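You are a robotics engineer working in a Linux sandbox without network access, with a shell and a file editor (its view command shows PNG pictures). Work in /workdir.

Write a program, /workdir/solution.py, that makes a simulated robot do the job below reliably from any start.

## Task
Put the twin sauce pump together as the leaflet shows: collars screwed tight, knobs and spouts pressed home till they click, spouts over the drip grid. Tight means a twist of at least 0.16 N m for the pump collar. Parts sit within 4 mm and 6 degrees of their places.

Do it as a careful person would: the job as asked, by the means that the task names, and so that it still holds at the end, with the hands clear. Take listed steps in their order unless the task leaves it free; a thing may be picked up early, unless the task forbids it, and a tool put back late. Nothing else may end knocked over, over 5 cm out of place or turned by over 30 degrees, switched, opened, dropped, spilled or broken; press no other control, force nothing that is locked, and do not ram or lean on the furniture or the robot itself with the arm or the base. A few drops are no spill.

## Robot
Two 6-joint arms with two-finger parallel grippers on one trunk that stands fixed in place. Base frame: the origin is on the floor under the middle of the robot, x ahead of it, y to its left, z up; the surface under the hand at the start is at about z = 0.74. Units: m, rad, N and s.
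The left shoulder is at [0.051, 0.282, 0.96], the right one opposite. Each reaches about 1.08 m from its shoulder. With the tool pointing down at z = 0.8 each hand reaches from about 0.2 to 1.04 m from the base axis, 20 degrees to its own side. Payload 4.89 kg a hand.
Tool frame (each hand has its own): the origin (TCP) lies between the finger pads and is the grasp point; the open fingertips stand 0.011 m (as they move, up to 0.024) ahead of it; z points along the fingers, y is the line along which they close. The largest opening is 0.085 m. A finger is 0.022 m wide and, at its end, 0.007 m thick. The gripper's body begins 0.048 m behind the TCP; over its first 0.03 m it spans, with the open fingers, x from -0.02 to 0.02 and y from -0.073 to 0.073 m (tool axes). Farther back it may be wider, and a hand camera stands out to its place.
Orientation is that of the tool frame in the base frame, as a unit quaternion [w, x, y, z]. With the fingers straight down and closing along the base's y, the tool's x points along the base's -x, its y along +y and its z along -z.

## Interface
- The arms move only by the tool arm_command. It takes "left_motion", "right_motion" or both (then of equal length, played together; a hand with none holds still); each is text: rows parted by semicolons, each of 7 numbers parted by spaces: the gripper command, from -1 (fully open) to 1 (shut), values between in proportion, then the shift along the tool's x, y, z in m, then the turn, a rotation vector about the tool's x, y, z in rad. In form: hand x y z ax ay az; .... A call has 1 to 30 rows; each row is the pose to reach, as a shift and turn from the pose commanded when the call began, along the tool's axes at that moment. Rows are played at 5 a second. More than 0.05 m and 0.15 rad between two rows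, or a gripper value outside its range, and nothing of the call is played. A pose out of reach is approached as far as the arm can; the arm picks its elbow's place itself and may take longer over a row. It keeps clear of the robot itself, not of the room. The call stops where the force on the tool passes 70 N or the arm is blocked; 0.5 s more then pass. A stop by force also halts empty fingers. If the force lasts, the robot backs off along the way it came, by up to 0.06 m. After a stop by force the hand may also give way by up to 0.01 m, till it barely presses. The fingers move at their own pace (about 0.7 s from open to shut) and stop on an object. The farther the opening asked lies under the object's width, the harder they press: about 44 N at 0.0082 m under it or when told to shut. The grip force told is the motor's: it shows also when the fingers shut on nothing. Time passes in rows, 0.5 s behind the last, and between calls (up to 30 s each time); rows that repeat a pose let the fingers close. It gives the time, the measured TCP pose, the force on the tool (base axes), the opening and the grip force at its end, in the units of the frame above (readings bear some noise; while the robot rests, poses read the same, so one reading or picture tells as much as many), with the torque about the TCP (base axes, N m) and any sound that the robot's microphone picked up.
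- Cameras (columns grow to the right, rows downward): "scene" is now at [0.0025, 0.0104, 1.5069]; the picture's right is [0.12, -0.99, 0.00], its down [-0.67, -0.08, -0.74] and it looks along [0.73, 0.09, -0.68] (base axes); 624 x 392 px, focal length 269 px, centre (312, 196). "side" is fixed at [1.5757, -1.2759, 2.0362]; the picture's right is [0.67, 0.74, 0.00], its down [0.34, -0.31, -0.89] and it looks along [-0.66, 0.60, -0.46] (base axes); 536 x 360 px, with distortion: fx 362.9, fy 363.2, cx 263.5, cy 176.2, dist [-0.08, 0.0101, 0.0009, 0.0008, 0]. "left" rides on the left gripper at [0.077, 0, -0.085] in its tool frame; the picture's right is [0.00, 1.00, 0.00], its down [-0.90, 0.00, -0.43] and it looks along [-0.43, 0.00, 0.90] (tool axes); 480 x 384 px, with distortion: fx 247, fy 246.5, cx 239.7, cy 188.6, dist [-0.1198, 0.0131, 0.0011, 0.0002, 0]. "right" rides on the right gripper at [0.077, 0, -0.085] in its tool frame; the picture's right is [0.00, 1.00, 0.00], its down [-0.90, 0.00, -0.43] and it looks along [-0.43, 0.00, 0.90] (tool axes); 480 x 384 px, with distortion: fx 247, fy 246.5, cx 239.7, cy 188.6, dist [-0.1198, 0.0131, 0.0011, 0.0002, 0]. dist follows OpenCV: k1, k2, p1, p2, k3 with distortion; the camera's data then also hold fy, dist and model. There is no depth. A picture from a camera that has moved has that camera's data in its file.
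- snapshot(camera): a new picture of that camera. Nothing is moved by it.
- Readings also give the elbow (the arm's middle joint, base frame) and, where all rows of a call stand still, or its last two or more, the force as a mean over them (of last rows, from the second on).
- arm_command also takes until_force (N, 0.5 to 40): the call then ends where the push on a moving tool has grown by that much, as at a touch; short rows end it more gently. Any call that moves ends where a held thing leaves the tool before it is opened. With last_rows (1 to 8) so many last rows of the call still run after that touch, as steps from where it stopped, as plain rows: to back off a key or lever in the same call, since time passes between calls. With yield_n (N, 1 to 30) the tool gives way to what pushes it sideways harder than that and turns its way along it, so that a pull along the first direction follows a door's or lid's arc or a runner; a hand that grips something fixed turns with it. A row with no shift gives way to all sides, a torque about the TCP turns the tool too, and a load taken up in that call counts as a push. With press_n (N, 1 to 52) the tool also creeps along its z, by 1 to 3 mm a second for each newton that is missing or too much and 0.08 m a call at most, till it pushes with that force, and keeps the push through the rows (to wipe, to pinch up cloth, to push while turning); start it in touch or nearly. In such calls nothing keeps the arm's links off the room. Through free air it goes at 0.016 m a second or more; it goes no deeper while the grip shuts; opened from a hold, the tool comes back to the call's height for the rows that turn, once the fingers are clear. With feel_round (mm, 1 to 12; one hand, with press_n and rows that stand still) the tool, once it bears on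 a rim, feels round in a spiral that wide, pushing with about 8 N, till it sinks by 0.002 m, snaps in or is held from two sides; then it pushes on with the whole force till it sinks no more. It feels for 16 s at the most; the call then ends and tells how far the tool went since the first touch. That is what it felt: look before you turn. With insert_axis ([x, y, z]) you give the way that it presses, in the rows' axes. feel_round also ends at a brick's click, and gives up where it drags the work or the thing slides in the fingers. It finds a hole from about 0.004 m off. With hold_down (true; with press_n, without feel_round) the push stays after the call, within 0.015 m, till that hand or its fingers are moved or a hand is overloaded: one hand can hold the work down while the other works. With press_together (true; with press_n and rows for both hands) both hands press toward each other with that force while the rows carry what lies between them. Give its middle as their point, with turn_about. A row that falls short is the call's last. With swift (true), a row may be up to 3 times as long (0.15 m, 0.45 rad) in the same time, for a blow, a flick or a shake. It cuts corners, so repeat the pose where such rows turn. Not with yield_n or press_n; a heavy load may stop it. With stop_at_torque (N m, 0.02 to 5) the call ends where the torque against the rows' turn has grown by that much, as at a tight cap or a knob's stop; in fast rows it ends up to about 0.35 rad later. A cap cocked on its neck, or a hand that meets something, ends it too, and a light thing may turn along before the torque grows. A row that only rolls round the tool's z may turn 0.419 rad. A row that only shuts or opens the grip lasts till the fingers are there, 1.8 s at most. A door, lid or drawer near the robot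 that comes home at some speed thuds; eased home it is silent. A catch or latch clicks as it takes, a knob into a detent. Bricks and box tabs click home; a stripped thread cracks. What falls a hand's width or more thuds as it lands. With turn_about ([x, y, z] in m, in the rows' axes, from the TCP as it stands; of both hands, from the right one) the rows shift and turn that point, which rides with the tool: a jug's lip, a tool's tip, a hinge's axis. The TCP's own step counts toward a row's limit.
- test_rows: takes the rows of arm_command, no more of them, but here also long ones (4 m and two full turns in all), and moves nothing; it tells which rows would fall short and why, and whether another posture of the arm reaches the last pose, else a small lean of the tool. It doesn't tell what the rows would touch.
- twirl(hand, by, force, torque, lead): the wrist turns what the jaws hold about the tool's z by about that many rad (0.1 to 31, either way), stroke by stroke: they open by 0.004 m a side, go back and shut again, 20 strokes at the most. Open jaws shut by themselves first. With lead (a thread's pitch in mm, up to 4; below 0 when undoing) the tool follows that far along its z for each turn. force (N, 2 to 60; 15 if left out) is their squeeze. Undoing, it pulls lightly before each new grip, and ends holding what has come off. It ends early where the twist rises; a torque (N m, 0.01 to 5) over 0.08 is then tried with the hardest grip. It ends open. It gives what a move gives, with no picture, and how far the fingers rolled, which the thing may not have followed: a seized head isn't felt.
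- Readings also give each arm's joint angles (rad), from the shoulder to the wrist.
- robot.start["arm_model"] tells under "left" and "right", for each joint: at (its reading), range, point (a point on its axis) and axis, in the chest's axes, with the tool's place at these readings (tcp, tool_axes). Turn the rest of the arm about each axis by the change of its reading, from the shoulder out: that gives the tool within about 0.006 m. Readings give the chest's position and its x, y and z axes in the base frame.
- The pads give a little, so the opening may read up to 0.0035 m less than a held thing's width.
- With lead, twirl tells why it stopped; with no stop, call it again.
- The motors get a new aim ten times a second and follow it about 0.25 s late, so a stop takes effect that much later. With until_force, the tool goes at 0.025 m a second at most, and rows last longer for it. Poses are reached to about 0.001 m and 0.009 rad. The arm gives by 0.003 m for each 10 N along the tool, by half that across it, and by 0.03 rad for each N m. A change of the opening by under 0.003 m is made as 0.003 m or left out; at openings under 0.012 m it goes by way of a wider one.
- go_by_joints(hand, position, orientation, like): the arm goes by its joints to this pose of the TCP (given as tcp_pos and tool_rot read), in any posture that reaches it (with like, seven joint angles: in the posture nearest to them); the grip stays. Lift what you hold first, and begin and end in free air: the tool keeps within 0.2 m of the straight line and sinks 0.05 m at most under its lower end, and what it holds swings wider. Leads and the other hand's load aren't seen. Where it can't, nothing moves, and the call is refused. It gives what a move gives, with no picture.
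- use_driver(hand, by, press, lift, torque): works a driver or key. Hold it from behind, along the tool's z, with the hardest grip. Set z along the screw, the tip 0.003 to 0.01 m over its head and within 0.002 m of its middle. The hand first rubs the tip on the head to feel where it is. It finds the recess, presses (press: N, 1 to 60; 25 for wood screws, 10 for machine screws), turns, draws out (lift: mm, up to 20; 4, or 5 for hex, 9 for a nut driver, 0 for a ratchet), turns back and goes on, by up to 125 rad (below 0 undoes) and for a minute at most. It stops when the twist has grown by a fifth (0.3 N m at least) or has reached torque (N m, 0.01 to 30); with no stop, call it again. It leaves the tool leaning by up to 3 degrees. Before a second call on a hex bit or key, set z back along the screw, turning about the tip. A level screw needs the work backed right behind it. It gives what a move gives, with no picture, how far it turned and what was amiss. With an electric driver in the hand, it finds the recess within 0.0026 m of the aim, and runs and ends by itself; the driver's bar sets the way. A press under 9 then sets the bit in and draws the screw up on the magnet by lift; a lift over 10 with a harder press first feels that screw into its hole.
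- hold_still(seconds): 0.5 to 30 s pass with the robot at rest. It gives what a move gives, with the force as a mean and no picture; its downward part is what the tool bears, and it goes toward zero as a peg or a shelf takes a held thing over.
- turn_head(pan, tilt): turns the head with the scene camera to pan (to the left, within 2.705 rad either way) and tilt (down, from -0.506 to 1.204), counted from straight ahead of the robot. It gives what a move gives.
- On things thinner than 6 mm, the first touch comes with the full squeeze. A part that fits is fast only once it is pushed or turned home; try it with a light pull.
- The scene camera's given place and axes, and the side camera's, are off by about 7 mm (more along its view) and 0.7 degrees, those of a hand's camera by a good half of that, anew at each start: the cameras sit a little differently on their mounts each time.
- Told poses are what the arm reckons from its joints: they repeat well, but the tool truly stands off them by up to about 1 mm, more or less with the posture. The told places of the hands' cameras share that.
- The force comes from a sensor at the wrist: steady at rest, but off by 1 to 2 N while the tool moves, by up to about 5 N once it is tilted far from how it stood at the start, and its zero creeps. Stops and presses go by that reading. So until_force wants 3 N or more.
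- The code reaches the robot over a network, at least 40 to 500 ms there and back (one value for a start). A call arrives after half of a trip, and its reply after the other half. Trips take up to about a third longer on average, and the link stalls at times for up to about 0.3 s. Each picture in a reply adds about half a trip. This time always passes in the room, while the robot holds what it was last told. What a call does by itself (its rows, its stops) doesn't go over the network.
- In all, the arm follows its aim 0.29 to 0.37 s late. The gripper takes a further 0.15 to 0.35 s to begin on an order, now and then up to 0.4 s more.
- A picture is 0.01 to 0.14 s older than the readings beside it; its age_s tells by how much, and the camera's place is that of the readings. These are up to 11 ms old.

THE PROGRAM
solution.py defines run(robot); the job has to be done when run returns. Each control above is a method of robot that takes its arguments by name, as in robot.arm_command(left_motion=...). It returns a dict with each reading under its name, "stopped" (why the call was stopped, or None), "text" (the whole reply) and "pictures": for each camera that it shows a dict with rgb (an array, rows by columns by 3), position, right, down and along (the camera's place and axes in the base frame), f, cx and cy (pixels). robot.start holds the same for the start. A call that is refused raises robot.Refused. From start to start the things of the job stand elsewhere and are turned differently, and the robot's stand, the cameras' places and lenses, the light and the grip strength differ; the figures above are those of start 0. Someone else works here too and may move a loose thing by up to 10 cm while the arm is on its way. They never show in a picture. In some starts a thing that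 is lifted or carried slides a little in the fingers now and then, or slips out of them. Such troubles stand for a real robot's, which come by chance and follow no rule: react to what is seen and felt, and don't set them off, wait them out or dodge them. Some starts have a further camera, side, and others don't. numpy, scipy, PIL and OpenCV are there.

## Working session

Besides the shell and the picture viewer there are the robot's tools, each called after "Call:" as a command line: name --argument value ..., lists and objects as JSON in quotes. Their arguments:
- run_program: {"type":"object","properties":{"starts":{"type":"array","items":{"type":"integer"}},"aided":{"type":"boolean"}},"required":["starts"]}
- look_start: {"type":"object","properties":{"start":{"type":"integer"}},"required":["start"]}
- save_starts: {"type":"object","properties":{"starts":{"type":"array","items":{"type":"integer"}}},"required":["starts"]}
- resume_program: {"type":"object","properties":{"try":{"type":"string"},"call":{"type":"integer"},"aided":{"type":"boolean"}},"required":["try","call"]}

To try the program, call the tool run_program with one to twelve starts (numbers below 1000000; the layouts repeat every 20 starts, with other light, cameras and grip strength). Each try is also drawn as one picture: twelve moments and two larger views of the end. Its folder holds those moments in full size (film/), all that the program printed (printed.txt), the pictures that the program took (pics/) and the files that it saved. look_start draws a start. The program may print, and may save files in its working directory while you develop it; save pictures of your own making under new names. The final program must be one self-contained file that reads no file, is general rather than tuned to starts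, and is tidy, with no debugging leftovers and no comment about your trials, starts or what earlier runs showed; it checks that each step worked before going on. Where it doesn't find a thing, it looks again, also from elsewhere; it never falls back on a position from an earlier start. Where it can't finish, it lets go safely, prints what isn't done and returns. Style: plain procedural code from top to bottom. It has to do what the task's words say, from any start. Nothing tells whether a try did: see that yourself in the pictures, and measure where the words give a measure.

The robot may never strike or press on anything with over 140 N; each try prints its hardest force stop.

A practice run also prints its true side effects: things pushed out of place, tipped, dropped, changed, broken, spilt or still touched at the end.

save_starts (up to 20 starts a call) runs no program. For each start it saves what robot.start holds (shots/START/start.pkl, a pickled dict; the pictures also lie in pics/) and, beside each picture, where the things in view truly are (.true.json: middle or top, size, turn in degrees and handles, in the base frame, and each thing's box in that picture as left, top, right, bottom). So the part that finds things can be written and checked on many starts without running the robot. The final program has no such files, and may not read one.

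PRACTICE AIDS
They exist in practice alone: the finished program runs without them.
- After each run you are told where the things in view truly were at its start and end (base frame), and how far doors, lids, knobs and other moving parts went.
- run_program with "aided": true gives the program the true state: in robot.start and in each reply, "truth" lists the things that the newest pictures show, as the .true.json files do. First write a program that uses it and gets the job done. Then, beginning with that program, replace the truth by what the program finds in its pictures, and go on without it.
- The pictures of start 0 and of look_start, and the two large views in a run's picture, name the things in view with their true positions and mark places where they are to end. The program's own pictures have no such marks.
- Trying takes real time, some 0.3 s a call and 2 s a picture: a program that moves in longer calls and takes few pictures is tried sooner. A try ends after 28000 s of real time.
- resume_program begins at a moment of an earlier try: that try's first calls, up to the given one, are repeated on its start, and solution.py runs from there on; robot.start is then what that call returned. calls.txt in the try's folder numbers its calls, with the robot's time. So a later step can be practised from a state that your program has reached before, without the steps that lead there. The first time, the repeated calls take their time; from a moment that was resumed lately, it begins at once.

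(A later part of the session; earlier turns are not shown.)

View /workdir/pics/a.png

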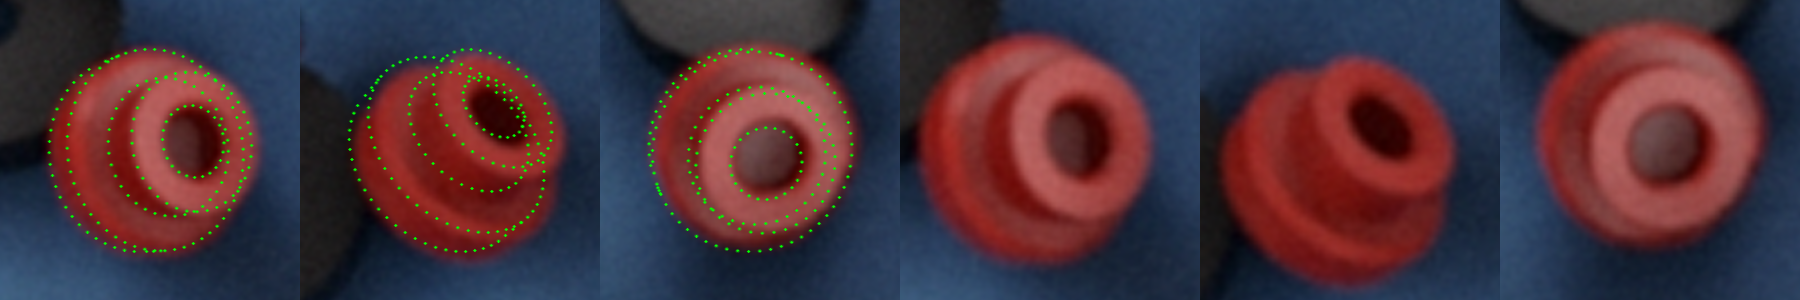

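```bash
cd /workdir/runs; grep -h LEVEL 023_start19/log.txt 023_start31/log.txt | sed 's/  */ /g' | cut -c1-330; cat ../dev/kin.py | head -40
```

```text
LEVEL [736.3 47.1 915.4] [705.4 47.3 985.5] [ -0.5 -45.8 -0.2] [0.44, 0.506, 0.0, 1.742, 3.0, 1.874, 0.318] [-2.2, -1.2, 0.6] None
LEVEL [736.3 47.1 915.4] [736.4 46.2 915.6] [ -0.1 -89.8 0.1] [0.475, 1.072, 0.0, 1.583, 4.22, 2.046, 0.003] [-2.6, -2.4, 1.8] None
LEVEL [736.3 47.1 915.4] [729.7 46.4 926.8] [ -0.3 -93.9 -0.1] [0.478, 1.087, 0.0, 1.569, 4.304, 2.044, -0.033] [-1.8, -3.5, 1.6] stopped in row 2 (left hand): the arm was blocked (forearm on something outside); the commanded pose is now the measured one
LEVEL [736.4 46.9 915. ] [705.6 47.5 985.2] [ 0. -45.6 -0.2] [0.578, 0.625, 0.0, 1.531, 2.864, 1.976, 0.431] [-0.4, -0.2, 0.6] None
LEVEL [736.4 46.9 915. ] [736.8 46.6 914.5] [ -0.1 -89.8 -0.1] [0.609, 1.159, 0.0, 1.342, 4.07, 2.182, 0.002] [-0.5, 0.3, 1.7] None
LEVEL [736.4 46.9 915. ] [734.5 46.8 929.4] [ -0. -93. -0.1] [0.611, 1.164, 0.0, 1.323, 4.122, 2.183, -0.037] [-0.4, 0.2, 1.6] stopped in row 2 (right hand): the arm was blocked (forearm on something outside); the commanded pose is now the measured one
LEVEL [735.3 50.3 914.9] [704.6 50.3 986. ] [ -0.1 -45.9 0.2] [0.44, 0.504, 0.0, 1.745, 3.0, 1.881, 0.321] [1.4, 0.5, 1.3] None
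LEVEL [735.3 50.3 914.9] [736.1 50.4 914.4] [ 0.1 -89.7 0. ] [0.468, 1.072, 0.0, 1.59, 4.229, 2.042, 0.0] [0.7, -1.2, 2.6] None
LEVEL [735.3 50.3 914.9] [730.2 49.9 926.6] [ -0. -93.9 -0.1] [0.473, 1.087, 0.0, 1.573, 4.306, 2.044, -0.037] [0.0, -1.6, 2.5] stopped in row 2 (left hand): the arm was blocked (forearm on something outside); the commanded pose is now the measured one
LEVEL [734.7 50.2 915.6] [704.3 49.7 985.6] [ 0. -45.8 0.1] [0.581, 0.623, 0.0, 1.531, 2.864, 1.974, 0.428] [-0.6, -0.3, 0.1] None
LEVEL [734.7 50.2 915.6] [735. 50.4 915.6] [ 0.3 -90. 0.1] [0.614, 1.161, 0.0, 1.34, 4.07, 2.182, 0.003] [-2.6, -0.6, 2.4] None
LEVEL [734.7 50.2 915.6] [732.4 50.5 930. ] [ 0.4 -93.1 -0. ] [0.616, 1.164, 0.0, 1.321, 4.122, 2.182, -0.035] [-2.3, -0.8, 2.5] stopped in row 2 (right hand): the arm was blocked (forearm on something outside); the commanded pose is now the measured one
import numpy as np, pickle
from scipy.spatial.transform import Rotation as Rot
from scipy.optimize import least_squares
M=pickle.load(open('/workdir/shots/0/start.pkl','rb'))['arm_model']
CH=np.array([0,0,0.96])
def fk(h,q,pts=False):
    m=M[h]; R=np.eye(3); t=np.zeros(3); out=[]
    for i in range(7):
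        a=np.array(m['axis'][i]); p=np.array(m['point'][i])
        out.append(R@p+t+CH)
        if not a.any(): continue
        Ri=Rot.from_rotvec(a/np.linalg.norm(a)*(q[i]-m['at'][i])).as_matrix()
        t=t+R@(p-Ri@p); R=R@Ri
    res=R@np.array(m['tcp'])+t+CH, R@np.array(m['tool_axes']).T
    return (res+(out,)) if pts else res
def ik(h,p,R,q0=None):
    m=M[h]; idx=[0,1,3,4,5,6]; q=np.array(m['at'] if q0 is None else q0,float)
    lo=np.array(m['range'])[idx,0]; hi=np.array(m['range'])[idx,1]
    def f(x):
        q[idx]=x; P,Q=fk(h,q); return np.r_[P-p,0.3*Rot.from_matrix(R.T@Q).as_rotvec()]
    s=least_squares(f,np.clip(q[idx],lo+1e-6,hi-1e-6),bounds=(lo,hi)); f(s.x)
    return q.copy(), np.linalg.norm(s.fun)
if __name__=='__main__':
    D=np.diag([-1.,1,-1])
    for h,ys in(('left',(0.44,0.355,0.27,0.125,0.06,0,-0.06)),('right',(-0.34,-0.255,-0.17,-0.06,0,0.06,0.125))):
        for z in (0.76,0.82,0.88,0.93,0.98,1.03,1.08):
            row=[]
            for y in ys:
                b=np.array([0.06,0.42 if h=='left' else -0.42]); dz=z+0.242-0.96
                r=np.hypot(np.sqrt(0.815**2-dz**2)+0.1,0.127)
                row.append(b[0]+np.sqrt(r*r-(y-b[1])**2))
            print(h,z,dict(zip(ys,np.round(row,3).tolist())))
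    print(ik('left',np.array([0.97,0.44,0.82]),D))
```

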